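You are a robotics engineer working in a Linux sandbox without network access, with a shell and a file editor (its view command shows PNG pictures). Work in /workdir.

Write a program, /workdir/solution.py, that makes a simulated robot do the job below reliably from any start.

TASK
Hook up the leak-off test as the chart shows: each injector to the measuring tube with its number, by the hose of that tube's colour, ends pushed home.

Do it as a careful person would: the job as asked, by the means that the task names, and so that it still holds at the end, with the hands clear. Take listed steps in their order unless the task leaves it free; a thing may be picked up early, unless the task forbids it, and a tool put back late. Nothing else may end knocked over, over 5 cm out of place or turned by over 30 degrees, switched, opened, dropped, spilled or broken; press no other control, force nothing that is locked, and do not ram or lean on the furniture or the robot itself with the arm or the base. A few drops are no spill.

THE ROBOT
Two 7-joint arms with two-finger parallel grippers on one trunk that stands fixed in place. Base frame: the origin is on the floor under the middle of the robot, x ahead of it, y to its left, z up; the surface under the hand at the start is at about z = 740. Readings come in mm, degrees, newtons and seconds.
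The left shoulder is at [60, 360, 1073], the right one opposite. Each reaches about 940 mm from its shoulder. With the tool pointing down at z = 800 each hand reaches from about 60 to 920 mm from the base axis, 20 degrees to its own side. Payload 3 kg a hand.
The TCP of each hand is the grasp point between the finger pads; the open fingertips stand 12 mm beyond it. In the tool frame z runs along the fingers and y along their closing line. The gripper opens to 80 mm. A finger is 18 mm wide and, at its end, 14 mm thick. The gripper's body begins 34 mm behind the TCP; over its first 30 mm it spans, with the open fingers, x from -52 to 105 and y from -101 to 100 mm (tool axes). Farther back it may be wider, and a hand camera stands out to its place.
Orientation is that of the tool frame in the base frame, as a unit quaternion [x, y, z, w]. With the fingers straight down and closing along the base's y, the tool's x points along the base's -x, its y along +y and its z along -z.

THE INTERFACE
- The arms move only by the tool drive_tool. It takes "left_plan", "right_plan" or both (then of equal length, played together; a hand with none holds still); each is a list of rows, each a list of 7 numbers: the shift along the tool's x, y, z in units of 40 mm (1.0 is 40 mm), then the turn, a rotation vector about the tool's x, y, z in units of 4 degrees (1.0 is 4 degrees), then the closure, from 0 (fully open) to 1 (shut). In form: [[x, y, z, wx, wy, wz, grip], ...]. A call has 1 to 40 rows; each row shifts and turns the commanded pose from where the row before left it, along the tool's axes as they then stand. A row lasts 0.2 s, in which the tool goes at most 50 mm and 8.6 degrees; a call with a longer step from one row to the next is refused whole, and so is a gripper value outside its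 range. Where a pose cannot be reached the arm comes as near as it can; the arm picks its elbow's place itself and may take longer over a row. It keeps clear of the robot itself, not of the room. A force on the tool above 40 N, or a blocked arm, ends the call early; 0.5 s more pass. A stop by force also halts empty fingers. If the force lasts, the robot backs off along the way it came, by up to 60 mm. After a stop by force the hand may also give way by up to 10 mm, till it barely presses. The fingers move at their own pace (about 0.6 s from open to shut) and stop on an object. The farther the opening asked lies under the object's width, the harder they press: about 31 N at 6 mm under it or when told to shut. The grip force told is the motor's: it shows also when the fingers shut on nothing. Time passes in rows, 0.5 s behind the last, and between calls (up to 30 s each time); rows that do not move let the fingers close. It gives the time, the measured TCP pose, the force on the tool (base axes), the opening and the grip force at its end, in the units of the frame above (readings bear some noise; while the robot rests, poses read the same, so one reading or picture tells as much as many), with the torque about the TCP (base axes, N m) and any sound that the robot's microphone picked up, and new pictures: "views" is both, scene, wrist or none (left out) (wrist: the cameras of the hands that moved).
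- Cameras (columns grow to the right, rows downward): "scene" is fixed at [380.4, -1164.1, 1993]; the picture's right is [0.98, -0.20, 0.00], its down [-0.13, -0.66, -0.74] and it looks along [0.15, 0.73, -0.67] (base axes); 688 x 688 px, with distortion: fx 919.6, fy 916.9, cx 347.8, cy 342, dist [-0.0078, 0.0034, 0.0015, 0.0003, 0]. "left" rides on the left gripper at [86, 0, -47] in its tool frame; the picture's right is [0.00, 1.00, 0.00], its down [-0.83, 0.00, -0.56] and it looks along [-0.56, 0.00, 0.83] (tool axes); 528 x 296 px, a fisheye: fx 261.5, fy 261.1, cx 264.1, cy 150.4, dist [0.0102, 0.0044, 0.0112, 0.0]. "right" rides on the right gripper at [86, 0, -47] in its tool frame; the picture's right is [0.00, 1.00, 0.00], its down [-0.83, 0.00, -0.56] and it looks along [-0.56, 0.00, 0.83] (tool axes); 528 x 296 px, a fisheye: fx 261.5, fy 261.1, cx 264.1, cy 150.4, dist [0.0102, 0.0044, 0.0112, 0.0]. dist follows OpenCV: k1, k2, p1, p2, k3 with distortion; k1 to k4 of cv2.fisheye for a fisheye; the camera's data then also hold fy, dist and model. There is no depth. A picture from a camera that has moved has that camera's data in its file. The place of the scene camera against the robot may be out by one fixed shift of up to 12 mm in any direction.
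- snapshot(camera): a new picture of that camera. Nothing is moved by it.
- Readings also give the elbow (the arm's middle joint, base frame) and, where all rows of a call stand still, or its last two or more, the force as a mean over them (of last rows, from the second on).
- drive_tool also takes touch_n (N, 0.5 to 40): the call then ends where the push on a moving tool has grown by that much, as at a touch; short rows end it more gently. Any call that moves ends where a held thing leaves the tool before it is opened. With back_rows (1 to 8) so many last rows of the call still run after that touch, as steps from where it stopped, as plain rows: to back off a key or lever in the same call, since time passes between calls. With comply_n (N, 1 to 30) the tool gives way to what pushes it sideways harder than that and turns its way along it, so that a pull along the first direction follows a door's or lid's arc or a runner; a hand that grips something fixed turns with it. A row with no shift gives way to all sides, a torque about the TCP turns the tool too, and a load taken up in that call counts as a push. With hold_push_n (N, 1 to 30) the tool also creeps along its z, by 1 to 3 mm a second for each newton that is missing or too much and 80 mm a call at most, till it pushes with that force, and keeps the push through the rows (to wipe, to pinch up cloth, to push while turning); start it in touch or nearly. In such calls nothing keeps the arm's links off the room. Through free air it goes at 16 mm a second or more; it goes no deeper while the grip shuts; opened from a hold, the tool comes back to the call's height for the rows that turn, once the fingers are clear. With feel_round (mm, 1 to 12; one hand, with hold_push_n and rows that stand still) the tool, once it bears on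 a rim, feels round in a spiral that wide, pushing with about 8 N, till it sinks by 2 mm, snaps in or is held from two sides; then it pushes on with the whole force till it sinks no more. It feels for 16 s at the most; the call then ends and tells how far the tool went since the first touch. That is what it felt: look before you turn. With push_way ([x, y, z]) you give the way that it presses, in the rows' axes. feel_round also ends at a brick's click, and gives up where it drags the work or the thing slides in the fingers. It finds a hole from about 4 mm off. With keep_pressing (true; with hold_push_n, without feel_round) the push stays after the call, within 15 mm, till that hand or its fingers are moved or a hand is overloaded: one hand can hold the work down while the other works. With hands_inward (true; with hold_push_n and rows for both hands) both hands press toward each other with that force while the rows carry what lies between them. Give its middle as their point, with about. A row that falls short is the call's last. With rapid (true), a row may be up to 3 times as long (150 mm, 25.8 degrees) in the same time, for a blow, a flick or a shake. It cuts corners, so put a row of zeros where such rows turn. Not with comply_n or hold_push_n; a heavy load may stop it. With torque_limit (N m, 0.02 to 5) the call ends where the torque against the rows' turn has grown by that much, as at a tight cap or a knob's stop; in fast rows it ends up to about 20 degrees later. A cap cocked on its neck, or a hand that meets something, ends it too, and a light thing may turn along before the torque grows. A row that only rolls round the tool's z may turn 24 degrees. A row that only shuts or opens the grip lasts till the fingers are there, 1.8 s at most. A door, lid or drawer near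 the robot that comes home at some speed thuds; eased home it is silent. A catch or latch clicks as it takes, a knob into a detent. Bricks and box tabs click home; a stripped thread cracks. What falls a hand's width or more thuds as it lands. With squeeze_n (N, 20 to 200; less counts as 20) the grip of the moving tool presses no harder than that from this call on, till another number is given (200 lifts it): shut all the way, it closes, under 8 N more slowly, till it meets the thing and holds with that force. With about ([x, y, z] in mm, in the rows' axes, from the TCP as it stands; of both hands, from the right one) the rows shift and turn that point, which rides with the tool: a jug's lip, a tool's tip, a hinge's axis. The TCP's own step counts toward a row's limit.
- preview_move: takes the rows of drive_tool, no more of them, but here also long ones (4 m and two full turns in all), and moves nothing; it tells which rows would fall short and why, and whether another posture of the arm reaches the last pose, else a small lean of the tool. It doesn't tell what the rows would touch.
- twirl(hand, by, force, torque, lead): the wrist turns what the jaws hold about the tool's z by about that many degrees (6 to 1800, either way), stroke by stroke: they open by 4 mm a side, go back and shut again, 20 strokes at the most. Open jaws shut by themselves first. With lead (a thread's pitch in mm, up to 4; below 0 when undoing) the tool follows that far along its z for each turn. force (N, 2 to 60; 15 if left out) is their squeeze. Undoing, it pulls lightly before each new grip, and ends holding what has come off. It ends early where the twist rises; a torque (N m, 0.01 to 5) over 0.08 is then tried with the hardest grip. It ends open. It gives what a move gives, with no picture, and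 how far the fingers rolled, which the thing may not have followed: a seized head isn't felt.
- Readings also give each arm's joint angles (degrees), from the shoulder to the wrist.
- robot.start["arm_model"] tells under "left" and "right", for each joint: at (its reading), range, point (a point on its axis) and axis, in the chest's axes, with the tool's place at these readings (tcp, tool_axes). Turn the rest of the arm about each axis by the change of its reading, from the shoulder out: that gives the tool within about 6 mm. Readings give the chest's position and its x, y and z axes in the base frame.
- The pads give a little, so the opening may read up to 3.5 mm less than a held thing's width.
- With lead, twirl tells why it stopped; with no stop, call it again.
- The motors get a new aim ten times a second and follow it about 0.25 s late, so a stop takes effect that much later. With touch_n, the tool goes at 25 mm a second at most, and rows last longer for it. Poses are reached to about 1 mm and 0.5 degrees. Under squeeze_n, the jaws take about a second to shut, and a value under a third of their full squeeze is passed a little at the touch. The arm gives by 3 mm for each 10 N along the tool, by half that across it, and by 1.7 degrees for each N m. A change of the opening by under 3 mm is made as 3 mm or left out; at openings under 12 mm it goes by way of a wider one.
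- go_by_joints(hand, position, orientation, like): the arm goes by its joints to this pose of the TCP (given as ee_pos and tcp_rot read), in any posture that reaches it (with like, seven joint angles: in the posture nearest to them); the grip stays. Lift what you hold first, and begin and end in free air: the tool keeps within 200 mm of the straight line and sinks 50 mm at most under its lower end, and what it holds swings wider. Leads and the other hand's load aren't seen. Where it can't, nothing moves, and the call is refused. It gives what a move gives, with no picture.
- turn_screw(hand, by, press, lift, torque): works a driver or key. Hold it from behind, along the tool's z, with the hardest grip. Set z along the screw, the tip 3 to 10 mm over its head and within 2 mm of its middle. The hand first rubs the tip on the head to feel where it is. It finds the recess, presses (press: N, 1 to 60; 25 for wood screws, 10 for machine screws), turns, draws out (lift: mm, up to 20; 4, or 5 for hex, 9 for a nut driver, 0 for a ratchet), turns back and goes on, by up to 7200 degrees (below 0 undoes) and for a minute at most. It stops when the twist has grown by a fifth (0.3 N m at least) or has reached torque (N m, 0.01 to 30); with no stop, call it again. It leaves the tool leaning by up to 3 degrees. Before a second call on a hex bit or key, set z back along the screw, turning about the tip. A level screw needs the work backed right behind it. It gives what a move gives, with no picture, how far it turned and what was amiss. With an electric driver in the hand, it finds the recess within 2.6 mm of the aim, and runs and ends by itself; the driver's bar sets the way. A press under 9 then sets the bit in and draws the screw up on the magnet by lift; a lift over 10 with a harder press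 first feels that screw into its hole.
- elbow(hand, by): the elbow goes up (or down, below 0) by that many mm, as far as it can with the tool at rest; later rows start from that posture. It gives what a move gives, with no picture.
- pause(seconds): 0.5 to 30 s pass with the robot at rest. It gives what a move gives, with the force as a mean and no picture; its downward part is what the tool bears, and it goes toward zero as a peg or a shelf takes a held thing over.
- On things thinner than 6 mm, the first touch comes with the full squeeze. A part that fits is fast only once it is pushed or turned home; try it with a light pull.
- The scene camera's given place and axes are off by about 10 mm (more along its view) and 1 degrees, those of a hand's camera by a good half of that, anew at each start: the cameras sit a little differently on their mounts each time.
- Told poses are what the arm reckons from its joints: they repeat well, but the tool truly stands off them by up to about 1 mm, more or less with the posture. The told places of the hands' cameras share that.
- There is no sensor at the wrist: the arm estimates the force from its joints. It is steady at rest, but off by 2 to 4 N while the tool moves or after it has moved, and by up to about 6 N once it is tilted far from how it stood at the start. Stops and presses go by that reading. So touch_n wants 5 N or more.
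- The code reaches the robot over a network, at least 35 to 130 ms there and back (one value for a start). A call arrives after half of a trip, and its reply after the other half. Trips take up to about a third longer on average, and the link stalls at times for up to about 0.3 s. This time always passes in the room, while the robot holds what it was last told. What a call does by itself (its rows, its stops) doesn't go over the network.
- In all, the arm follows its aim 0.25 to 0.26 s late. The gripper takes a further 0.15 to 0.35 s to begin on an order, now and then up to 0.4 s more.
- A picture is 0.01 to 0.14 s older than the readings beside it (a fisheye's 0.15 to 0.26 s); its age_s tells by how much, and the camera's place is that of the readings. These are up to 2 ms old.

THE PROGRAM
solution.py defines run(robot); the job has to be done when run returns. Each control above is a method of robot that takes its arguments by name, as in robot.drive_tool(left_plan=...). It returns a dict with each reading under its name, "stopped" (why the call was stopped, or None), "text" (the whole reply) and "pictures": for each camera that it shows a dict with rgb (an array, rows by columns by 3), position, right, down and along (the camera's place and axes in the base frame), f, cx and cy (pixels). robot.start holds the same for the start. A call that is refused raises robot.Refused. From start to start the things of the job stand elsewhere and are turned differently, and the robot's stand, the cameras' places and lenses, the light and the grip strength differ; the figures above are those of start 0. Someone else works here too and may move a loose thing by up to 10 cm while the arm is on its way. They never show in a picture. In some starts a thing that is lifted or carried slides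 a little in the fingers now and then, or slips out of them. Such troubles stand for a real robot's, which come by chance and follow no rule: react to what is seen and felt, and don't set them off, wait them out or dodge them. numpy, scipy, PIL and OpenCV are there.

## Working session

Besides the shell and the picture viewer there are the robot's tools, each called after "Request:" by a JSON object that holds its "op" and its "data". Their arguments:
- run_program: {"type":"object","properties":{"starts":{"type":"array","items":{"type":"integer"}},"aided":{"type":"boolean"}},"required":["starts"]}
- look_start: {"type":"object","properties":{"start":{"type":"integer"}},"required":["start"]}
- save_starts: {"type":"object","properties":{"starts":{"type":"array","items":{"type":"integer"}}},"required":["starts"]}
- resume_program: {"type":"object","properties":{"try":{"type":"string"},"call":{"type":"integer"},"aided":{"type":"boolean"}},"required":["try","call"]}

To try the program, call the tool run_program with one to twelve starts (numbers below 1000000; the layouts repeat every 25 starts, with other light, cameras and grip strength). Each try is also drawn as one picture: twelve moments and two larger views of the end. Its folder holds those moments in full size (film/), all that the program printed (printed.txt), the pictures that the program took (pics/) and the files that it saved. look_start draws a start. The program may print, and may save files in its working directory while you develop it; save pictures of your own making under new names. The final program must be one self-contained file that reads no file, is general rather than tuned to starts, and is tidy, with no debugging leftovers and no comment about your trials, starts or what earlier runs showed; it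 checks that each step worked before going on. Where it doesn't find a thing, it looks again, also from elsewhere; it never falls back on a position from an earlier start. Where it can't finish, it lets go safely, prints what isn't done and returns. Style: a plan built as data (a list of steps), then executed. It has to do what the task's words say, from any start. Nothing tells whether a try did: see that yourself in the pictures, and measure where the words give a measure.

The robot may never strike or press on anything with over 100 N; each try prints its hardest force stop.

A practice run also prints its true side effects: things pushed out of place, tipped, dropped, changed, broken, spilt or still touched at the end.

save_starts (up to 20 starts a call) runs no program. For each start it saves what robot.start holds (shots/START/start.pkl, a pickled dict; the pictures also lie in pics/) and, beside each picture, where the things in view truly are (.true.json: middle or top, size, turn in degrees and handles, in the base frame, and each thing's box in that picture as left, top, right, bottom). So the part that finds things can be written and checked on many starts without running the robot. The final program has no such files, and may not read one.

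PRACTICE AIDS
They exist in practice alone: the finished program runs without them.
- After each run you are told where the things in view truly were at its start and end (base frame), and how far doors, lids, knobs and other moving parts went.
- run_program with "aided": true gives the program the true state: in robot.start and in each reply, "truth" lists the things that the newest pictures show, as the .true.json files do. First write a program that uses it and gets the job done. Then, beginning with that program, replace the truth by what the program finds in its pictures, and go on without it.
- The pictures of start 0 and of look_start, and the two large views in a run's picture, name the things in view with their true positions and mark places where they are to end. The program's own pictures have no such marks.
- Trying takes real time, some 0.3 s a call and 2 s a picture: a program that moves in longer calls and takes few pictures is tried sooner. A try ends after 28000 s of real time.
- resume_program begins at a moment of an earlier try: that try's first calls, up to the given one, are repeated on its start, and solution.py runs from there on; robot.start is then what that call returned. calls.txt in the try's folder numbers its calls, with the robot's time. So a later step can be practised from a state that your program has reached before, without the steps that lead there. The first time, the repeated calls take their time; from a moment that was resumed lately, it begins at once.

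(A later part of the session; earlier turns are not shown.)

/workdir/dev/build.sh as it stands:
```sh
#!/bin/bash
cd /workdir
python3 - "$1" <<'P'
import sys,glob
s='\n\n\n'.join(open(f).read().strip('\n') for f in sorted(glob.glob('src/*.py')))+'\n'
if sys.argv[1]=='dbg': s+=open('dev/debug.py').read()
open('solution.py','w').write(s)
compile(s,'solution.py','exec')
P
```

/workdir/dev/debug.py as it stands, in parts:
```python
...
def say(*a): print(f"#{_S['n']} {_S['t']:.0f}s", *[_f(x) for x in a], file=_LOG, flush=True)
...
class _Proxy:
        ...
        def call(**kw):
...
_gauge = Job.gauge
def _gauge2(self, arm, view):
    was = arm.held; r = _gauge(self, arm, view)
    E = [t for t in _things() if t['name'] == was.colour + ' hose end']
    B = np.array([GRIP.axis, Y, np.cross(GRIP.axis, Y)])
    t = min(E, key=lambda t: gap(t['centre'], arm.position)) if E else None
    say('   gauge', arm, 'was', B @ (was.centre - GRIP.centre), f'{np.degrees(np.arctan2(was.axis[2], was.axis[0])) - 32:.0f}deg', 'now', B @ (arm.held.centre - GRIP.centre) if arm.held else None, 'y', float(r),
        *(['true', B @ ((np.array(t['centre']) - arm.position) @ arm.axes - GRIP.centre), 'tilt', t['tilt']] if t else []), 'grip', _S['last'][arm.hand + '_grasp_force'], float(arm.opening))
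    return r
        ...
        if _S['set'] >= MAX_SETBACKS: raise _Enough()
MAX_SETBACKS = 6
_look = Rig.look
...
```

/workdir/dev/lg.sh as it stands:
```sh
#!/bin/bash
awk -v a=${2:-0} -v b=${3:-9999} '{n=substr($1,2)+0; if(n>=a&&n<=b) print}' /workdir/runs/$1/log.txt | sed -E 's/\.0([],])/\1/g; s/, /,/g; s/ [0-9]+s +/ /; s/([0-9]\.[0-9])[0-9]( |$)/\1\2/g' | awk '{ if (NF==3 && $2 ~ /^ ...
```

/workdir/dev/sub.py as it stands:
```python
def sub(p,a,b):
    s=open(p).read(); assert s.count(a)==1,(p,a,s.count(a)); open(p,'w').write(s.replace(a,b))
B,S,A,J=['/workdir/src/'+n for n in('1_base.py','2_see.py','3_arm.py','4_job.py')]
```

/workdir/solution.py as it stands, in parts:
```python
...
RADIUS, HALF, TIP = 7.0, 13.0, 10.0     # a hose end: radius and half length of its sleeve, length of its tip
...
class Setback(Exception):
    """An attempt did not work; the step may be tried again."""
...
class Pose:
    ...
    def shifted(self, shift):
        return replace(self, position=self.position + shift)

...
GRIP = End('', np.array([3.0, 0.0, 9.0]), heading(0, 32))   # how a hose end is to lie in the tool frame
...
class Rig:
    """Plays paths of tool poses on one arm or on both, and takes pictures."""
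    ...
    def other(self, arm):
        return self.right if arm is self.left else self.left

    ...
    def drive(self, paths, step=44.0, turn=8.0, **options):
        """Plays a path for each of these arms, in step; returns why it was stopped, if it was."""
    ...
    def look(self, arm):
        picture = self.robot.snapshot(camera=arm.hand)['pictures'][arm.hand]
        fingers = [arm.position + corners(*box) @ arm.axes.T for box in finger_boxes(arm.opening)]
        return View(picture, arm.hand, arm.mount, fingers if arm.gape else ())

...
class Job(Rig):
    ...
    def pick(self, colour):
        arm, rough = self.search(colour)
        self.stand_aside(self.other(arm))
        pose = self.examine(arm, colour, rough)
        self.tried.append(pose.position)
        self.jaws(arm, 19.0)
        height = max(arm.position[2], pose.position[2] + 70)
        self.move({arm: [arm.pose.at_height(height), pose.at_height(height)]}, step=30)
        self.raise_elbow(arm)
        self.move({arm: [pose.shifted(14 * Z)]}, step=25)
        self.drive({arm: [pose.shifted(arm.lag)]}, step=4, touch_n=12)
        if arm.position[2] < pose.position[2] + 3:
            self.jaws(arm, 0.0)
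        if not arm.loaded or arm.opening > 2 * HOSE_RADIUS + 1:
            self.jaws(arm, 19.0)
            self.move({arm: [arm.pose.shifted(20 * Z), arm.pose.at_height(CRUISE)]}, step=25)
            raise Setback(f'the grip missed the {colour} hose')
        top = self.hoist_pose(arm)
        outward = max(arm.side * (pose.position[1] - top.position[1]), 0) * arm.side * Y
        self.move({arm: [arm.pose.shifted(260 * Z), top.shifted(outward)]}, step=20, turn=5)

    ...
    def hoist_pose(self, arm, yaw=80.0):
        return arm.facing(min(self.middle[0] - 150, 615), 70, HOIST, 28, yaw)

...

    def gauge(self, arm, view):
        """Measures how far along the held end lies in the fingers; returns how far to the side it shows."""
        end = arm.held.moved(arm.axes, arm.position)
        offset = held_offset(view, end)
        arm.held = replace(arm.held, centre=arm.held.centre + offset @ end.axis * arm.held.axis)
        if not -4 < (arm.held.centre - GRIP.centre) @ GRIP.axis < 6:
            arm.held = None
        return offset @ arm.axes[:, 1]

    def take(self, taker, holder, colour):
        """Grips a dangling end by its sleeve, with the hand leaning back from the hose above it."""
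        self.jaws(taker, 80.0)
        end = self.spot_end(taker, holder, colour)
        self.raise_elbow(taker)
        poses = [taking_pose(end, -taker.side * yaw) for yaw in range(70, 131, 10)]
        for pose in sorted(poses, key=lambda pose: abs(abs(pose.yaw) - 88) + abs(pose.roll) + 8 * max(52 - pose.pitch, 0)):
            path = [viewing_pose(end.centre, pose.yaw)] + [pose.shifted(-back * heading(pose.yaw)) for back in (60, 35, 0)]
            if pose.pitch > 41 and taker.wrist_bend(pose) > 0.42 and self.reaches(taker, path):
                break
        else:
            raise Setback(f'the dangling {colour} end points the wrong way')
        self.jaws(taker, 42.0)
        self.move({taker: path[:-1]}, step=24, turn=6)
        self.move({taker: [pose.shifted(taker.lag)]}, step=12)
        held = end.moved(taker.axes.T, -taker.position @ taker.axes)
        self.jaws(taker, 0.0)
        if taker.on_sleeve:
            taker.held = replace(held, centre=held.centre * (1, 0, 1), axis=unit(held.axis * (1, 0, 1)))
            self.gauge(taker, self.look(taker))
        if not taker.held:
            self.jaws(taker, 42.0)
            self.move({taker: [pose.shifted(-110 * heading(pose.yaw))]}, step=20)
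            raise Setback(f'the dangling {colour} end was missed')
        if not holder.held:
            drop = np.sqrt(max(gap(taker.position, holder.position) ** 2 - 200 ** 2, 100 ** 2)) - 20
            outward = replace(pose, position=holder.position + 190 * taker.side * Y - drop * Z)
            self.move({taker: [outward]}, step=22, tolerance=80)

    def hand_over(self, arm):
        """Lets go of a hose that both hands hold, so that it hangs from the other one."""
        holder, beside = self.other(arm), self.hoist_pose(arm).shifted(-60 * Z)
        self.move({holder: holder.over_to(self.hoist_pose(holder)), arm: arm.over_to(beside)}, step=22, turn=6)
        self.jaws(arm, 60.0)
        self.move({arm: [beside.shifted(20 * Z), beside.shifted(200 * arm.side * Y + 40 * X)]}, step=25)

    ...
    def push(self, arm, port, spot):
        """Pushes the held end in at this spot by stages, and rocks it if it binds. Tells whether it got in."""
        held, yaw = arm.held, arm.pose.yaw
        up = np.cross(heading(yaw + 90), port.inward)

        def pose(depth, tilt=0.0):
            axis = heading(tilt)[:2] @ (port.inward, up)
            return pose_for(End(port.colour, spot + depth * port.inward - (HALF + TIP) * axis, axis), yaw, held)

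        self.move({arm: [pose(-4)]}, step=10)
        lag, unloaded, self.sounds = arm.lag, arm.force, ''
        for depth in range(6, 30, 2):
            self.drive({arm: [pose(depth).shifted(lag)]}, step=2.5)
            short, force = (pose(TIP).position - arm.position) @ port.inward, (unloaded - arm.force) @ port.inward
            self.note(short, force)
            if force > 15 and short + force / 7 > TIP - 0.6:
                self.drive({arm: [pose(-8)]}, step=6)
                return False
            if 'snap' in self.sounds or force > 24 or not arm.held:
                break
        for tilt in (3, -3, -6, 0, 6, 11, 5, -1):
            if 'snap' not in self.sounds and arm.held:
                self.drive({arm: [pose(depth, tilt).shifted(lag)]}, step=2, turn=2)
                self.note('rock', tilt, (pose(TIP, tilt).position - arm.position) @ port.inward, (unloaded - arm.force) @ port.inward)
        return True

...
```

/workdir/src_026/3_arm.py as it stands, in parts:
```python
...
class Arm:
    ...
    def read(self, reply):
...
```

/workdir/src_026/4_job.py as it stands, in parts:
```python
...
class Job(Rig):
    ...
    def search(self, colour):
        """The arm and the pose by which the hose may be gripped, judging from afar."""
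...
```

Request:
{"op": "run_program", "data": {"starts": [37,39,40,42,43,44,45,46,48,49]}}

```text
start 37: the program ran to its end; ended at 738 s after 513 calls; force stops 0; side effects: none; picture: runs/026_start37/film.png
truly, at the start (base frame, mm): red hose middle [577.0, -210.0, 743.0]; red hose end middle [500.0, -80.0, 747.0], turned 41.0 degrees; red hose end middle [547.0, -62.0, 747.0], turned -167.0 degrees; blue hose middle [593.0, 379.0, 743.0]; blue hose end middle [571.0, 230.0, 747.0], turned 151.0 degrees; blue hose end middle [622.0, 231.0, 747.0], turned 114.0 degrees; yellow hose middle [574.0, 217.0, 744.0]; yellow hose end middle [533.0, 72.0, 747.0], turned -12.0 degrees; yellow hose end middle [577.0, 67.0, 747.0], turned -1.0 degrees; green hose middle [700.0, -279.0, 745.0]; green hose end middle [657.0, -156.0, 747.0], turned 35.0 degrees; green hose end middle [700.0, -127.0, 747.0], turned -153.0 degrees
truly, at the end (base frame, mm): red hose middle [770.0, -10.0, 856.0]; red hose end middle [730.0, -67.0, 874.0], turned 88.0 degrees; red hose end middle [750.0, 47.0, 878.0], turned 34.0 degrees; blue hose middle [705.0, 9.0, 831.0]; blue hose end middle [751.0, 112.0, 879.0], turned 22.0 degrees; blue hose end middle [729.0, -109.0, 875.0], turned 90.0 degrees; yellow hose middle [701.0, 17.0, 840.0]; yellow hose end middle [750.0, 178.0, 879.0], turned 12.0 degrees; yellow hose end middle [729.0, -151.0, 875.0], turned 89.0 degrees; green hose middle [708.0, 26.0, 884.0]; green hose end middle [750.0, 243.0, 878.0], turned -138.0 degrees; green hose end middle [730.0, -192.0, 876.0], turned -91.0 degrees
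calls 513 pics 141 sim 737.6 real 1428

start 39: the program ran to its end; ended at 717 s after 513 calls; force stops 0; side effects: none; picture: runs/026_start39/film.png
truly, at the start (base frame, mm): red hose middle [517.0, -152.0, 743.0]; red hose end middle [509.0, -1.0, 747.0], turned 14.0 degrees; red hose end middle [559.0, -7.0, 747.0], turned 165.0 degrees; blue hose middle [629.0, 355.0, 743.0]; blue hose end middle [592.0, 209.0, 747.0], turned 14.0 degrees; blue hose end middle [641.0, 204.0, 747.0], turned 118.0 degrees; yellow hose middle [557.0, 269.0, 743.0]; yellow hose end middle [562.0, 146.0, 747.0], turned 102.0 degrees; yellow hose end middle [608.0, 126.0, 747.0], turned 149.0 degrees; green hose middle [631.0, -106.0, 743.0]; green hose end middle [613.0, 44.0, 747.0], turned 168.0 degrees; green hose end middle [663.0, 42.0, 747.0], turned 6.0 degrees
truly, at the end (base frame, mm): red hose middle [778.0, 84.0, 865.0]; red hose end middle [731.0, 33.0, 875.0], turned 89.0 degrees; red hose end middle [751.0, 147.0, 879.0], turned 35.0 degrees; blue hose middle [672.0, 115.0, 832.0]; blue hose end middle [750.0, 212.0, 879.0], turned -150.0 degrees; blue hose end middle [730.0, -9.0, 875.0], turned -90.0 degrees; yellow hose middle [766.0, 130.0, 919.0]; yellow hose end middle [750.0, 277.0, 878.0], turned 178.0 degrees; yellow hose end middle [729.0, -51.0, 875.0], turned -99.0 degrees; green hose middle [722.0, 125.0, 907.0]; green hose end middle [731.0, -93.0, 875.0], turned 88.0 degrees; green hose end middle [750.0, 342.0, 878.0], turned 32.0 degrees
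Setback: #300 the dangling yellow end points the wrong way
calls 513 pics 152 sim 716.8 real 1402

start 40: the program ran to its end; ended at 805 s after 576 calls; force stops 1, the hardest at 40 N; side effects: none; picture: runs/026_start40/film.png
truly, at the start (base frame, mm): red hose middle [465.0, -131.0, 740.0]; red hose end middle [495.0, 17.0, 747.0], turned -22.0 degrees; red hose end middle [541.0, -2.0, 747.0], turned -22.0 degrees; blue hose middle [647.0, 285.0, 743.0]; blue hose end middle [629.0, 135.0, 747.0], turned 7.0 degrees; blue hose end middle [678.0, 137.0, 747.0], turned 130.0 degrees; yellow hose middle [590.0, 170.0, 743.0]; yellow hose end middle [614.0, 54.0, 747.0], turned 74.0 degrees; yellow hose end middle [660.0, 36.0, 747.0], turned 154.0 degrees; green hose middle [568.0, -221.0, 743.0]; green hose end middle [575.0, -70.0, 747.0], turned 158.0 degrees; green hose end middle [624.0, -81.0, 747.0], turned -4.0 degrees; hose chart middle [949.0, -96.0, 873.0], turned -105.0 degrees
truly, at the end (base frame, mm): red hose middle [683.0, -2.0, 822.0]; red hose end middle [751.0, 47.0, 879.0], turned 35.0 degrees; red hose end middle [731.0, -67.0, 875.0], turned 88.0 degrees; blue hose middle [666.0, 17.0, 833.0]; blue hose end middle [750.0, 112.0, 879.0], turned -149.0 degrees; blue hose end middle [729.0, -109.0, 875.0], turned -90.0 degrees; yellow hose middle [767.0, 19.0, 907.0]; yellow hose end middle [751.0, 177.0, 879.0], turned 90.0 degrees; yellow hose end middle [730.0, -151.0, 876.0], turned -101.0 degrees; green hose middle [699.0, 30.0, 884.0]; green hose end middle [750.0, 242.0, 879.0], turned 34.0 degrees; green hose end middle [730.0, -192.0, 875.0], turned 88.0 degrees
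Setback: #326 the dangling yellow end points the wrong way
Setback: #380 the dangling yellow end points the wrong way
calls 576 pics 165 sim 804.7 real 1668

start 42: the program ran to its end; ended at 742 s after 537 calls; force stops 0; side effects: none; picture: runs/026_start42/film.png
truly, at the start (base frame, mm): red hose middle [482.0, -202.0, 743.0]; red hose end middle [511.0, -54.0, 747.0], turned -19.0 degrees; red hose end middle [558.0, -71.0, 747.0], turned -19.0 degrees; blue hose middle [549.0, 293.0, 744.0]; blue hose end middle [541.0, 132.0, 747.0], turned -157.0 degrees; blue hose end middle [638.0, 170.0, 747.0], turned 114.0 degrees; yellow hose middle [565.0, 172.0, 743.0]; yellow hose end middle [633.0, 37.0, 747.0], turned -158.0 degrees; yellow hose end middle [674.0, 65.0, 747.0], turned -156.0 degrees; green hose middle [706.0, -281.0, 743.0]; green hose end middle [646.0, -148.0, 747.0], turned -161.0 degrees; green hose end middle [691.0, -127.0, 747.0], turned 31.0 degrees
truly, at the end (base frame, mm): red hose middle [776.0, -14.0, 861.0]; red hose end middle [731.0, -67.0, 875.0], turned 90.0 degrees; red hose end middle [751.0, 47.0, 879.0], turned 36.0 degrees; blue hose middle [674.0, 8.0, 826.0]; blue hose end middle [730.0, -109.0, 875.0], turned 90.0 degrees; blue hose end middle [750.0, 112.0, 878.0], turned 39.0 degrees; yellow hose middle [673.0, 15.0, 847.0]; yellow hose end middle [731.0, -151.0, 875.0], turned 89.0 degrees; yellow hose end middle [750.0, 177.0, 879.0], turned 42.0 degrees; green hose middle [715.0, 26.0, 906.0]; green hose end middle [730.0, -192.0, 875.0], turned -94.0 degrees; green hose end middle [750.0, 242.0, 878.0], turned -145.0 degrees
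calls 537 pics 146 sim 741.9 real 1497

start 43: the program ran to its end; ended at 722 s after 515 calls; force stops 0; side effects: none; picture: runs/026_start43/film.png
truly, at the start (base frame, mm): red hose middle [519.0, -157.0, 743.0]; red hose end middle [503.0, -7.0, 747.0], turned 17.0 degrees; red hose end middle [553.0, -10.0, 747.0], turned 168.0 degrees; blue hose middle [643.0, 211.0, 743.0]; blue hose end middle [625.0, 61.0, 747.0], turned 170.0 degrees; blue hose end middle [675.0, 64.0, 747.0], turned 101.0 degrees; yellow hose middle [536.0, 258.0, 743.0]; yellow hose end middle [517.0, 108.0, 747.0], turned 143.0 degrees; yellow hose end middle [567.0, 110.0, 747.0], turned 176.0 degrees; green hose middle [615.0, -219.0, 743.0]; green hose end middle [645.0, -71.0, 747.0], turned 149.0 degrees; green hose end middle [691.0, -89.0, 747.0], turned -13.0 degrees
truly, at the end (base frame, mm): red hose middle [687.0, 2.0, 824.0]; red hose end middle [751.0, 47.0, 879.0], turned 35.0 degrees; red hose end middle [730.0, -67.0, 875.0], turned 88.0 degrees; blue hose middle [669.0, 13.0, 830.0]; blue hose end middle [750.0, 112.0, 878.0], turned -151.0 degrees; blue hose end middle [729.0, -109.0, 875.0], turned -90.0 degrees; yellow hose middle [665.0, 23.0, 859.0]; yellow hose end middle [750.0, 177.0, 880.0], turned -151.0 degrees; yellow hose end middle [730.0, -151.0, 875.0], turned -91.0 degrees; green hose middle [699.0, 30.0, 885.0]; green hose end middle [750.0, 242.0, 879.0], turned 35.0 degrees; green hose end middle [730.0, -192.0, 875.0], turned 89.0 degrees
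calls 515 pics 151 sim 722.1 real 1398

start 44: the program ran to its end; ended at 742 s after 512 calls; force stops 0; side effects: none; picture: runs/026_start44/film.png
truly, at the start (base frame, mm): red hose middle [491.0, -80.0, 723.0]; red hose end middle [533.0, 63.0, 747.0], turned -31.0 degrees; red hose end middle [577.0, 35.0, 747.0], turned -32.0 degrees; blue hose middle [713.0, 350.0, 743.0]; blue hose end middle [669.0, 216.0, 747.0], turned 139.0 degrees; blue hose end middle [714.0, 195.0, 747.0], turned 131.0 degrees; yellow hose middle [608.0, 257.0, 743.0]; yellow hose end middle [600.0, 106.0, 747.0], turned 147.0 degrees; yellow hose end middle [649.0, 112.0, 747.0], turned -180.0 degrees; green hose middle [640.0, -132.0, 743.0]; green hose end middle [685.0, 12.0, 747.0], turned 143.0 degrees; green hose end middle [729.0, -10.0, 747.0], turned -18.0 degrees
truly, at the end (base frame, mm): red hose middle [741.0, 106.0, 825.0]; red hose end middle [800.0, 147.0, 879.0], turned 12.0 degrees; red hose end middle [781.0, 33.0, 875.0], turned 90.0 degrees; blue hose middle [725.0, 113.0, 826.0]; blue hose end middle [800.0, 212.0, 879.0], turned -143.0 degrees; blue hose end middle [780.0, -9.0, 875.0], turned -90.0 degrees; yellow hose middle [733.0, 118.0, 847.0]; yellow hose end middle [800.0, 277.0, 878.0], turned 9.0 degrees; yellow hose end middle [780.0, -51.0, 875.0], turned 89.0 degrees; green hose middle [747.0, 125.0, 884.0]; green hose end middle [781.0, -93.0, 875.0], turned -91.0 degrees; green hose end middle [801.0, 342.0, 879.0], turned -145.0 degrees
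calls 512 pics 148 sim 741.5 real 1471

start 45: the program ran to its end; ended at 712 s after 497 calls; force stops 0; side effects: none; picture: runs/026_start45/film.png
truly, at the start (base frame, mm): red hose middle [567.0, -121.0, 743.0]; red hose end middle [555.0, 20.0, 747.0], turned 52.0 degrees; red hose end middle [604.0, 29.0, 747.0], turned 158.0 degrees; blue hose middle [604.0, 365.0, 743.0]; blue hose end middle [616.0, 215.0, 747.0], turned -178.0 degrees; blue hose end middle [665.0, 227.0, 747.0], turned 111.0 degrees; yellow hose middle [523.0, 327.0, 743.0]; yellow hose end middle [515.0, 176.0, 747.0], turned 147.0 degrees; yellow hose end middle [565.0, 181.0, 747.0], turned -180.0 degrees; green hose middle [683.0, -164.0, 743.0]; green hose end middle [619.0, -42.0, 747.0], turned -150.0 degrees; green hose end middle [658.0, -11.0, 747.0], turned 44.0 degrees
truly, at the end (base frame, mm): red hose middle [789.0, -59.0, 906.0]; red hose end middle [730.0, -67.0, 875.0], turned 90.0 degrees; red hose end middle [750.0, 48.0, 879.0], turned 34.0 degrees; blue hose middle [705.0, 9.0, 831.0]; blue hose end middle [750.0, 112.0, 879.0], turned 23.0 degrees; blue hose end middle [730.0, -109.0, 875.0], turned 89.0 degrees; yellow hose middle [701.0, 19.0, 835.0]; yellow hose end middle [730.0, -151.0, 874.0], turned -91.0 degrees; yellow hose end middle [751.0, 177.0, 879.0], turned 180.0 degrees; green hose middle [718.0, 25.0, 914.0]; green hose end middle [729.0, -193.0, 875.0], turned 89.0 degrees; green hose end middle [750.0, 243.0, 880.0], turned 35.0 degrees
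calls 497 pics 141 sim 712.4 real 1417

start 46: the program ran to its end; ended at 700 s after 506 calls; force stops 0; side effects: none; picture: runs/026_start46/film.png
truly, at the start (base frame, mm): red hose middle [462.0, -183.0, 739.0]; red hose end middle [493.0, -35.0, 747.0], turned -23.0 degrees; red hose end middle [539.0, -55.0, 747.0], turned -23.0 degrees; blue hose middle [666.0, 353.0, 743.0]; blue hose end middle [630.0, 213.0, 747.0], turned 151.0 degrees; blue hose end middle [677.0, 199.0, 747.0], turned 155.0 degrees; yellow hose middle [510.0, 271.0, 743.0]; yellow hose end middle [516.0, 120.0, 747.0], turned 153.0 degrees; yellow hose end middle [565.0, 130.0, 747.0], turned -174.0 degrees; green hose middle [679.0, -198.0, 743.0]; green hose end middle [607.0, -70.0, 747.0], turned -160.0 degrees; green hose end middle [651.0, -47.0, 747.0], turned 31.0 degrees
truly, at the end (base frame, mm): red hose middle [688.0, -3.0, 820.0]; red hose end middle [750.0, 47.0, 878.0], turned 34.0 degrees; red hose end middle [730.0, -67.0, 874.0], turned 88.0 degrees; blue hose middle [686.0, 13.0, 830.0]; blue hose end middle [751.0, 112.0, 879.0], turned 16.0 degrees; blue hose end middle [730.0, -109.0, 875.0], turned 89.0 degrees; yellow hose middle [689.0, 23.0, 845.0]; yellow hose end middle [730.0, -151.0, 874.0], turned -91.0 degrees; yellow hose end middle [750.0, 177.0, 879.0], turned -178.0 degrees; green hose middle [715.0, 25.0, 906.0]; green hose end middle [730.0, -193.0, 875.0], turned 89.0 degrees; green hose end middle [750.0, 242.0, 878.0], turned 35.0 degrees
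calls 506 pics 143 sim 699.7 real 1408

start 48: the program ran to its end; ended at 981 s after 676 calls; force stops 0; side effects: none; picture: runs/026_start48/film.png
truly, at the start (base frame, mm): red hose middle [587.0, -177.0, 743.0]; red hose end middle [605.0, -27.0, 747.0], turned 4.0 degrees; red hose end middle [653.0, -41.0, 747.0], turned 156.0 degrees; blue hose middle [577.0, 213.0, 743.0]; blue hose end middle [602.0, 61.0, 747.0], turned -162.0 degrees; blue hose end middle [646.0, 85.0, 747.0], turned -174.0 degrees; yellow hose middle [494.0, 308.0, 743.0]; yellow hose end middle [489.0, 157.0, 747.0], turned 148.0 degrees; yellow hose end middle [539.0, 164.0, 747.0], turned -178.0 degrees; green hose middle [452.0, -119.0, 736.0]; green hose end middle [505.0, 22.0, 747.0], turned -33.0 degrees; green hose end middle [547.0, -4.0, 747.0], turned -32.0 degrees
truly, at the end (base frame, mm): red hose middle [776.0, -63.0, 861.0]; red hose end middle [730.0, -117.0, 875.0], turned 89.0 degrees; red hose end middle [750.0, -3.0, 879.0], turned 35.0 degrees; blue hose middle [705.0, -26.0, 831.0]; blue hose end middle [731.0, -159.0, 875.0], turned -91.0 degrees; blue hose end middle [750.0, 62.0, 879.0], turned -177.0 degrees; yellow hose middle [704.0, -31.0, 833.0]; yellow hose end middle [731.0, -201.0, 875.0], turned -90.0 degrees; yellow hose end middle [750.0, 127.0, 880.0], turned 179.0 degrees; green hose middle [706.0, -23.0, 888.0]; green hose end middle [751.0, 192.0, 879.0], turned 36.0 degrees; green hose end middle [730.0, -242.0, 875.0], turned 88.0 degrees
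Setback: #384 the end did not snap into tube 3
Setback: #462 the end did not snap into injector 3
calls 676 pics 171 sim 981.2 real 2079

start 49: the program ran to its end; ended at 715 s after 504 calls; force stops 0; side effects: none; picture: runs/026_start49/film.png
truly, at the start (base frame, mm): red hose middle [603.0, -151.0, 744.0]; red hose end middle [557.0, 2.0, 747.0], turned 11.0 degrees; red hose end middle [609.0, -11.0, 747.0], turned 16.0 degrees; blue hose middle [696.0, 368.0, 743.0]; blue hose end middle [602.0, 252.0, 747.0], turned 123.0 degrees; blue hose end middle [644.0, 227.0, 747.0], turned 147.0 degrees; yellow hose middle [561.0, 265.0, 743.0]; yellow hose end middle [504.0, 129.0, 747.0], turned 92.0 degrees; yellow hose end middle [551.0, 111.0, 747.0], turned 155.0 degrees; green hose middle [674.0, -235.0, 743.0]; green hose end middle [593.0, -107.0, 747.0], turned -171.0 degrees; green hose end middle [639.0, -88.0, 747.0], turned 33.0 degrees; hose chart middle [935.0, -49.0, 873.0], turned -82.0 degrees
truly, at the end (base frame, mm): red hose middle [785.0, -52.0, 907.0]; red hose end middle [750.0, 48.0, 879.0], turned -145.0 degrees; red hose end middle [730.0, -67.0, 874.0], turned -90.0 degrees; blue hose middle [702.0, 13.0, 830.0]; blue hose end middle [751.0, 112.0, 879.0], turned 18.0 degrees; blue hose end middle [730.0, -109.0, 875.0], turned 89.0 degrees; yellow hose middle [676.0, 20.0, 850.0]; yellow hose end middle [750.0, 177.0, 878.0], turned -147.0 degrees; yellow hose end middle [729.0, -151.0, 875.0], turned -90.0 degrees; green hose middle [715.0, 27.0, 905.0]; green hose end middle [730.0, -193.0, 875.0], turned 89.0 degrees; green hose end middle [750.0, 243.0, 879.0], turned 36.0 degrees
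calls 504 pics 143 sim 714.9 real 1437
```

```bash
cd /workdir; grep -h -E "drive|!!" runs/026_start*/log.txt /dev/null | grep -v "180 -32" | grep -v "45 0 0) err" | wc -l; for s in 37 39 40 42 43 44 45 46 48 49; do dev/lg.sh 026_start$s 0 9999 400 | grep -E "drive|!!" | grep -v -E "(180|179|-180) -3[0-9] 0\)" | sed "s/^/$s /" | cut -c1-210; done; dev/lg.sh 026_start48 335 470 230 | grep -v -E "moved|rock"
```

```text
9
39 #501 drive L P([681,412,942] -45 58 0) err [-4.5,-0.9,-0.8] F [0,0.1,-2.4] o 22.9 [2,19,-16,123,95,50,-132]
40 #46 !! R ['stopped in row 5 (right hand): the force on the tool passed its limit at 40 N (the readings are from after the stop); the commanded pose is now the measured one']
40 #46 drive R P([476,-177,753] 68 0 0) err [-0.7,0.5,0.1] F [-0.3,-0.9,0.5] o 19.2 [14,26,7,143,-16,12,-32]
42 #262 drive L P([690,560,1030] -45 0 0) err [-4,1.9,-1.1] F [0.4,-0.1,0.1] o 22.8 [-5,22,-15,96,6,63,-66]
42 (6.8,4.3)(5.8,5.9)(5.0,8.3)(4.5,10.7)(3.7,14.0)(3.2,16.3)(-0.2,12.2)#375 drive L P([745,182,885] -45 58 0) err [0,-0.2,1.1] F [10.2,0.2,-4.8] o 12.6 [15,34,-3,106,115,31,-136]
44 #88 !! R ['heard: thud']
46 #144 drive L P([690,560,1030] -45 0 0) err [2.7,-0.9,-4.2] F [-0.7,1.6,0.5] o 22.8 [-5,23,-14,95,6,63,-67]
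46 #379 drive L P([690,560,1030] -45 0 0) err [-4.1,1.4,-1.4] F [-0.8,1,0.1] o 22.4 [-2,22,-18,96,8,63,-67]
48 #386 !! R ['heard: thud']
48 #468 !! R ['heard: pop']
48 #470 !! L ['heard: thud']
48 (6.7,5.5)(5.3,7.4)(5.1,9.0)(4.6,12.4)(3.9,15.1)(3.5,18.1)(0.4,17.1)#532 drive L P([746,130,886] -45 58 0) err [0,-0.2,1.1] F [10.2,2,8.4] o 12.9 [8,36,11,102,119,23,-142]
48 #537 drive L P([690,560,1030] -45 0 0) err [-4.5,-1.3,-3.6] F [-0.2,-0.7,0.6] o 22.8 [-6,21,-14,97,6,62,-66]
#335 ends [v329 v331 v333 v335] [End(y [621.3,22.1,945.8] [5,1,-100] s0.99)]
#341 gauge L was [0.6,0,-0.5] -0deg now [4.1,0,-0.5] y 2.0 grip 41.1 12.6
#341 took L P([622,29,954] -90 58 3) [7,23,16,114,76,47,-130]
#341 plug tube 3
#342 elbow r [30] [-5,9,30,65,19,91,-53]
#345 gauge R was [-0.6,0,-0.4] -0deg now [-1.6,0,-0.4] y 1.7 grip 40.7 12.9
#345 aim End(y [1.9,0,7.8] [85,0,53] s0.98) [0.9,-1.7,0] True
(7.6,11.0)(6.7,12.7)(6.2,16.9)(5.5,21.0)(5.3,29.1)(10.8,20.4)(7.5,7.3)(7.1,13.3)(6.3,17.9)(5.8,22.8)(5.4,27.9)(10.6,20.5)(7.5,11.7)(7.1,17.6)(10.6,22.0)(10.3,24.2)(10.5,22.8)(7.4,11.8)(7.3,20.0)#384 XX plug the end did not snap in
#384 hand_over R
#386 !! R ['heard: thud']
#387 elbow r [30] [-7,3,30,80,22,82,-58]
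#406 ends [v402 v404 v406] [[[587,-12,943] 0.91]]
#417 ends [v411 v413 v415 v417] [End(y [587,-13.1,943.7] [12,57,-81] s0.97)]
#418 elbow r [27] [-7,26,27,103,28,64,-114]
#424 gauge R was [0.1,0,0.2] 0deg now [-0.4,0,0.2] y 2.2 grip 41.0 12.9
#424 took R P([585,-23,946] 80 94 -1) [-15,33,34,123,106,68,-161]
#424 plug tube 3
#427 gauge R was [-0.4,0,0.2] 0deg now [0.1,0,0.2] y 1.9 grip 41.0 12.9
#427 aim End(y [3,0,9.2] [85,0,53] s0.97) [0.9,-1.3,-0] True
(5.8,8.3)(4.9,12.6)(4.2,15.1)(2.2,15.2)(-0.0,15.1)#437 seated 0.5
#439 plug injector 3
#442 gauge L was [4.1,0,-0.5] -0deg now [3.8,0,-0.5] y 1.2 grip 40.9 12.6
#442 aim End(y [6.5,0,10.6] [85,0,53] s0.99) [-1.9,-1.9,2.1] True
#462 XX plug the end did not snap into injector 3
#462 unplug t3
#467 shut R P([723,-201,881] 180 -32 0) z 879.9 F [0.7,-3.6,-1.4] o 12.9
#468 !! R ['heard: pop']
#468 hand_over L
#470 !! L ['heard: thud']
```

```bash
cd /workdir && python3 - <<'E'
import glob,re,numpy as np
R=[]
for f in sorted(glob.glob('runs/02[156]_start*/log.txt')):
    L=open(f).read().split('\n')
    for i,l in enumerate(L):
        if ' gauge ' in l and ('took' in L[i+1] or 'missed' in ''.join(L[i+1:i+3])):
            was=eval(re.search(r'was (\[.*?\])',l)[1]); m=re.search(r'now (\[.*?\])',l); t=re.search(r'true (\[.*?\])',l)
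            R.append((round(eval(m[1])[0]-was[0],1) if m else 9, round(eval(t[1])[2],1) if t else None,f[5:-8].replace('_start','/')+l.split()[0]))
d=np.array([r[0] for r in R]); print(len(d),np.percentile(d,[0,2,10,50,90,95,100]))
print([r for r in R if abs(r[0])>1.9 or (r[1] and abs(r[1])>2.4)])
E
```

```text
199 [-2.5  -1.52 -0.84  0.    1.5   3.    9.  ]
[(-1.0, -2.9, '021/0#78'), (2.0, -1.7, '021/0#194'), (9, 6.8, '021/0#486'), (-2.5, -2.7, '021/16#76'), (4.0, 6.7, '021/16#457'), (4.5, 7.2, '021/22#246'), (2.5, 3.4, '021/22#327'), (1.3, -4.1, '021/22#412'), (-2.3, -2.1, '021/22#501'), (3.0, -0.1, '021/22#664'), (4.2, 7.1, '021/3#107'), (3.0, 1.8, '021/3#171'), (2.3, 5.0, '021/3#319'), (-2.0, -1.2, '021/9#78'), (2.8, 0.6, '021/9#109'), (-2.0, -1.7, '021/9#219'), (3.2, 4.5, '025/4#369'), (0.5, 2.5, '025/5#75'), (2.2, -0.5, '025/5#185'), (2.7, -0.2, '025/6#107'), (0.5, 2.5, '025/8#190'), (3.0, None, '026/37#108'), (2.3, None, '026/45#340'), (3.2, None, '026/46#111'), (3.0, None, '026/46#337'), (3.5, None, '026/48#341'), (3.0, None, '026/49#110')]
```

```bash
cd /workdir && python3 - <<'E'
exec(open('/workdir/dev/sub.py').read())
sub(J,"def gauge(self, arm, view):","def gauge(self, arm, view, leeway=6.0):")
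sub(J,"@ GRIP.axis < 6:","@ GRIP.axis < leeway:")
sub(J,"self.gauge(taker, self.look(taker))","self.gauge(taker, self.look(taker), 2.3 + self.misses)")
sub(J,"if force > 15 and short + force / 7 > TIP - 0.6:","if force > 15 and short > max(TIP - 0.6 - force / 7, TIP - 3.6):")
sub(J,"self.drive({arm: [pose.shifted(arm.lag)]}, step=4, touch_n=12)","self.drive({arm: [pose.shifted(arm.lag)]}, step=1.5, touch_n=12)")
sub(J,'''        holder, beside = self.other(arm), self.hoist_pose(arm).shifted(-60 * Z)
''','''        holder = self.other(arm)
        beside = self.hoist_pose(arm).shifted(-(380 if arm.on_sleeve and holder.on_sleeve else 60) * Z)
''')
D='/workdir/dev/debug.py'
sub(D,"def _gauge2(self, arm, view):\n    was = arm.held; r = _gauge(self, arm, view)","def _gauge2(self, arm, view, *a):\n    was = arm.held; r = _gauge(self, arm, view, *a)")
sub(D,"MAX_SETBACKS = 6","MAX_SETBACKS = 8")
E
cat > dev/faults.py <<'E'

# ======== fault injection (dev builds only)
MAX_SETBACKS = 22
_F = dict(armed=None, done=set())
def _drop(self, arm):
    say('FAULT drop', arm, arm.position)
    for g in (0.7, 1.0): self.call('drive_tool', **{arm.hand + '_plan': [[0.0] * 6 + [g]]})
def _once(key):
    new = key not in _F['done']; _F['done'].add(key); return new
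_drive3 = Rig.drive
def _drive4(self, paths, *a, **k):
    tag = _F['armed']
    for arm, path in paths.items():
        if tag == 'red' and arm.loaded and path[-1].position[2] > 1400 and _once(tag):
            r = _drive3(self, paths, *a, **k); _drop(self, arm); return r
        if tag == 'green' and arm.loaded and path[-1].position[2] > 1400 and _once(tag):
            r = _drive3(self, {arm: path[:1]}, *a, **k); _drop(self, arm); return r
        if tag == ('injector', 2) and _once(tag) or tag == ('tube', 4) and arm.hand == 'right' and _once(tag):
            r = _drive3(self, paths, *a, **k); _drop(self, arm); return r
    return _drive3(self, paths, *a, **k)
Rig.drive = _drive4
_pick3, _plug3, _spot3 = Job.pick, Job.plug, Job.spot_end
def _pick4(self, colour): _F['armed'] = colour; _pick3(self, colour)
def _plug4(self, kind, number): _F['armed'] = kind, number; _plug3(self, kind, number)
def _spot4(self, taker, holder, colour):
    if colour == 'yellow' and holder.held and any(_once(('y', i)) for i in range(4)): raise Setback('FAULT not seen')
    return _spot3(self, taker, holder, colour)
Job.pick, Job.plug, Job.spot_end = _pick4, _plug4, _spot4
E
dev/build.sh dbg && cat dev/faults.py >> solution.py && python3 -c "import solution" ; rm -f log.txt
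```

```text
(no output)
```

Request:
{"op": "run_program", "data": {"starts": [50,53,56,61,69], "aided": true}}

```text
start 50: the program ran to its end; ended at 1130 s after 772 calls; force stops 0; side effects: none; picture: runs/027_start50/film.png
truly, at the start (base frame, mm): red hose middle [492.0, -168.0, 743.0]; red hose end middle [493.0, -17.0, 747.0], turned 10.0 degrees; red hose end middle [543.0, -26.0, 747.0], turned 162.0 degrees; blue hose middle [663.0, 346.0, 743.0]; blue hose end middle [614.0, 203.0, 747.0], turned 8.0 degrees; blue hose end middle [663.0, 195.0, 747.0], turned 107.0 degrees; yellow hose middle [600.0, 170.0, 743.0]; yellow hose end middle [594.0, 43.0, 747.0], turned 18.0 degrees; yellow hose end middle [639.0, 22.0, 747.0], turned 151.0 degrees; green hose middle [692.0, -234.0, 743.0]; green hose end middle [637.0, -97.0, 747.0], turned -167.0 degrees; green hose end middle [684.0, -81.0, 747.0], turned 24.0 degrees
truly, at the end (base frame, mm): red hose middle [768.0, -21.0, 865.0]; red hose end middle [750.0, 47.0, 879.0], turned -145.0 degrees; red hose end middle [730.0, -67.0, 874.0], turned -92.0 degrees; blue hose middle [701.0, 18.0, 829.0]; blue hose end middle [750.0, 113.0, 878.0], turned 5.0 degrees; blue hose end middle [730.0, -109.0, 874.0], turned 89.0 degrees; yellow hose middle [691.0, 30.0, 844.0]; yellow hose end middle [751.0, 177.0, 880.0], turned -70.0 degrees; yellow hose end middle [731.0, -151.0, 875.0], turned 94.0 degrees; green hose middle [707.0, 28.0, 876.0]; green hose end middle [751.0, 242.0, 879.0], turned 35.0 degrees; green hose end middle [730.0, -192.0, 875.0], turned 88.0 degrees
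Setback: #50 the hose slipped out of the fingers
Setback: #276 the hose slipped out of the fingers
Setback: #393 the dangling yellow end points the wrong way
Setback: #428 FAULT not seen
Setback: #430 FAULT not seen
Setback: #432 FAULT not seen
Setback: #434 FAULT not seen
Setback: #514 the dangling yellow end points the wrong way
Setback: #603 the hose slipped out of the fingers
Setback: #688 the hose slipped out of the fingers
calls 772 pics 216 sim 1129.8 real 2378

start 53: the program ran to its end; ended at 1219 s after 796 calls; force stops 0; side effects: none; picture: runs/027_start53/film.png
truly, at the start (base frame, mm): red hose middle [550.0, -240.0, 743.0]; red hose end middle [561.0, -89.0, 747.0], turned 6.0 degrees; red hose end middle [610.0, -101.0, 747.0], turned 158.0 degrees; blue hose middle [713.0, 69.0, 743.0]; blue hose end middle [681.0, -70.0, 747.0], turned 148.0 degrees; blue hose end middle [729.0, -86.0, 747.0], turned 142.0 degrees; yellow hose middle [502.0, 200.0, 733.0]; yellow hose end middle [554.0, 58.0, 747.0], turned -146.0 degrees; yellow hose end middle [597.0, 85.0, 747.0], turned -148.0 degrees; green hose middle [656.0, -329.0, 743.0]; green hose end middle [678.0, -180.0, 747.0], turned 152.0 degrees; green hose end middle [725.0, -195.0, 747.0], turned -10.0 degrees
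truly, at the end (base frame, mm): red hose middle [735.0, -102.0, 820.0]; red hose end middle [780.0, -167.0, 874.0], turned -92.0 degrees; red hose end middle [800.0, -53.0, 878.0], turned -147.0 degrees; blue hose middle [711.0, -73.0, 839.0]; blue hose end middle [800.0, 12.0, 880.0], turned -166.0 degrees; blue hose end middle [781.0, -209.0, 875.0], turned -89.0 degrees; yellow hose middle [750.0, -79.0, 850.0]; yellow hose end middle [780.0, -251.0, 875.0], turned -91.0 degrees; yellow hose end middle [800.0, 77.0, 878.0], turned -166.0 degrees; green hose middle [769.0, -77.0, 893.0]; green hose end middle [780.0, -292.0, 875.0], turned -92.0 degrees; green hose end middle [800.0, 142.0, 878.0], turned -93.0 degrees
Setback: #48 the hose slipped out of the fingers
Setback: #264 the hose slipped out of the fingers
Setback: #391 FAULT not seen
Setback: #393 FAULT not seen
Setback: #395 FAULT not seen
Setback: #397 FAULT not seen
Setback: #539 the hose slipped out of the fingers
Setback: #574 no dangling end of the green hose is seen
Setback: #593 no dangling end of the green hose is seen
Setback: #612 no dangling end of the green hose is seen
Setback: #630 no dangling end of the green hose is seen
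Setback: #658 a hand did not get where it was sent
Setback: #726 the hose slipped out of the fingers
calls 796 pics 226 sim 1218.9 real 2621

start 56: the program ran to its end; ended at 1081 s after 713 calls; force stops 0; side effects: none; picture: runs/027_start56/film.png
truly, at the start (base frame, mm): red hose middle [658.0, -336.0, 744.0]; red hose end middle [557.0, -220.0, 747.0], turned 38.0 degrees; red hose end middle [619.0, -189.0, 747.0], turned -34.0 degrees; blue hose middle [727.0, 256.0, 743.0]; blue hose end middle [661.0, 126.0, 747.0], turned 143.0 degrees; blue hose end middle [706.0, 104.0, 747.0], turned 130.0 degrees; yellow hose middle [488.0, 195.0, 722.0]; yellow hose end middle [533.0, 53.0, 747.0], turned -149.0 degrees; yellow hose end middle [576.0, 81.0, 747.0], turned -147.0 degrees; green hose middle [662.0, -215.0, 743.0]; green hose end middle [660.0, -63.0, 747.0], turned 160.0 degrees; green hose end middle [709.0, -73.0, 747.0], turned 17.0 degrees
truly, at the end (base frame, mm): red hose middle [731.0, -106.0, 823.0]; red hose end middle [779.0, -167.0, 874.0], turned -92.0 degrees; red hose end middle [800.0, -53.0, 879.0], turned -146.0 degrees; blue hose middle [727.0, -86.0, 829.0]; blue hose end middle [800.0, 12.0, 878.0], turned 5.0 degrees; blue hose end middle [781.0, -209.0, 875.0], turned 89.0 degrees; yellow hose middle [734.0, -87.0, 847.0]; yellow hose end middle [800.0, 77.0, 878.0], turned 14.0 degrees; yellow hose end middle [779.0, -251.0, 875.0], turned 90.0 degrees; green hose middle [758.0, -72.0, 880.0]; green hose end middle [801.0, 142.0, 879.0], turned 35.0 degrees; green hose end middle [780.0, -292.0, 875.0], turned 89.0 degrees
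Setback: #48 the hose slipped out of the fingers
Setback: #68 a hand did not get where it was sent
Setback: #273 the hose slipped out of the fingers
Setback: #404 FAULT not seen
Setback: #406 FAULT not seen
Setback: #408 FAULT not seen
Setback: #410 FAULT not seen
Setback: #554 the hose slipped out of the fingers
Setback: #636 the hose slipped out of the fingers
calls 713 pics 190 sim 1081.1 real 2220

start 61: the program ran to its end; ended at 1286 s after 878 calls; force stops 0; side effects: none; picture: runs/027_start61/film.png
truly, at the start (base frame, mm): red hose middle [639.0, -302.0, 743.0]; red hose end middle [548.0, -179.0, 747.0], turned 137.0 degrees; red hose end middle [593.0, -161.0, 747.0], turned 174.0 degrees; blue hose middle [713.0, 175.0, 743.0]; blue hose end middle [669.0, 39.0, 747.0], turned 10.0 degrees; blue hose end middle [715.0, 20.0, 747.0], turned 134.0 degrees; yellow hose middle [645.0, 47.0, 743.0]; yellow hose end middle [645.0, -79.0, 747.0], turned 9.0 degrees; yellow hose end middle [691.0, -99.0, 747.0], turned 152.0 degrees; green hose middle [703.0, -318.0, 745.0]; green hose end middle [691.0, -168.0, 747.0], turned 175.0 degrees; green hose end middle [741.0, -172.0, 747.0], turned 169.0 degrees
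truly, at the end (base frame, mm): red hose middle [805.0, -77.0, 868.0]; red hose end middle [780.0, -167.0, 875.0], turned -90.0 degrees; red hose end middle [800.0, -53.0, 878.0], turned 36.0 degrees; blue hose middle [733.0, -84.0, 827.0]; blue hose end middle [800.0, 12.0, 879.0], turned -152.0 degrees; blue hose end middle [780.0, -209.0, 875.0], turned -90.0 degrees; yellow hose middle [744.0, -68.0, 848.0]; yellow hose end middle [800.0, 77.0, 878.0], turned -60.0 degrees; yellow hose end middle [780.0, -251.0, 875.0], turned 86.0 degrees; green hose middle [755.0, -78.0, 905.0]; green hose end middle [780.0, -293.0, 875.0], turned 90.0 degrees; green hose end middle [800.0, 142.0, 878.0], turned -55.0 degrees
Setback: #48 the hose slipped out of the fingers
Setback: #68 a hand did not get where it was sent
Setback: #139 the dangling red end was missed
Setback: #310 the hose slipped out of the fingers
Setback: #421 the dangling yellow end points the wrong way
Setback: #459 FAULT not seen
Setback: #461 FAULT not seen
Setback: #463 FAULT not seen
Setback: #465 FAULT not seen
Setback: #492 a hand did not get where it was sent
Setback: #547 the dangling yellow end points the wrong way
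Setback: #636 the hose slipped out of the fingers
Setback: #715 the hose slipped out of the fingers
Setback: #791 the end did not snap into injector 4
calls 878 pics 235 sim 1286.1 real 2792

start 69: the program ran to its end; ended at 1185 s after 792 calls; force stops 0; side effects: none; picture: runs/027_start69/film.png
truly, at the start (base frame, mm): red hose middle [491.0, -80.0, 723.0]; red hose end middle [533.0, 63.0, 747.0], turned -31.0 degrees; red hose end middle [577.0, 35.0, 747.0], turned -32.0 degrees; blue hose middle [713.0, 350.0, 743.0]; blue hose end middle [669.0, 216.0, 747.0], turned 139.0 degrees; blue hose end middle [714.0, 195.0, 747.0], turned 131.0 degrees; yellow hose middle [608.0, 257.0, 743.0]; yellow hose end middle [600.0, 106.0, 747.0], turned 147.0 degrees; yellow hose end middle [649.0, 112.0, 747.0], turned -180.0 degrees; green hose middle [640.0, -132.0, 743.0]; green hose end middle [685.0, 12.0, 747.0], turned 143.0 degrees; green hose end middle [729.0, -10.0, 747.0], turned -18.0 degrees
truly, at the end (base frame, mm): red hose middle [737.0, 105.0, 822.0]; red hose end middle [800.0, 147.0, 878.0], turned 19.0 degrees; red hose end middle [780.0, 33.0, 874.0], turned 87.0 degrees; blue hose middle [716.0, 127.0, 836.0]; blue hose end middle [800.0, 213.0, 879.0], turned -147.0 degrees; blue hose end middle [781.0, -9.0, 875.0], turned -90.0 degrees; yellow hose middle [768.0, 126.0, 864.0]; yellow hose end middle [780.0, -50.0, 875.0], turned 76.0 degrees; yellow hose end middle [800.0, 277.0, 878.0], turned 27.0 degrees; green hose middle [748.0, 131.0, 892.0]; green hose end middle [800.0, 342.0, 879.0], turned 12.0 degrees; green hose end middle [780.0, -92.0, 875.0], turned 88.0 degrees
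Setback: #50 the hose slipped out of the fingers
Setback: #264 the hose slipped out of the fingers
Setback: #389 FAULT not seen
Setback: #391 FAULT not seen
Setback: #393 FAULT not seen
Setback: #395 FAULT not seen
Setback: #539 the hose slipped out of the fingers
Setback: #574 no dangling end of the green hose is seen
Setback: #593 no dangling end of the green hose is seen
Setback: #611 no dangling end of the green hose is seen
Setback: #630 no dangling end of the green hose is seen
Setback: #721 the hose slipped out of the fingers
calls 792 pics 230 sim 1185.0 real 2539
```

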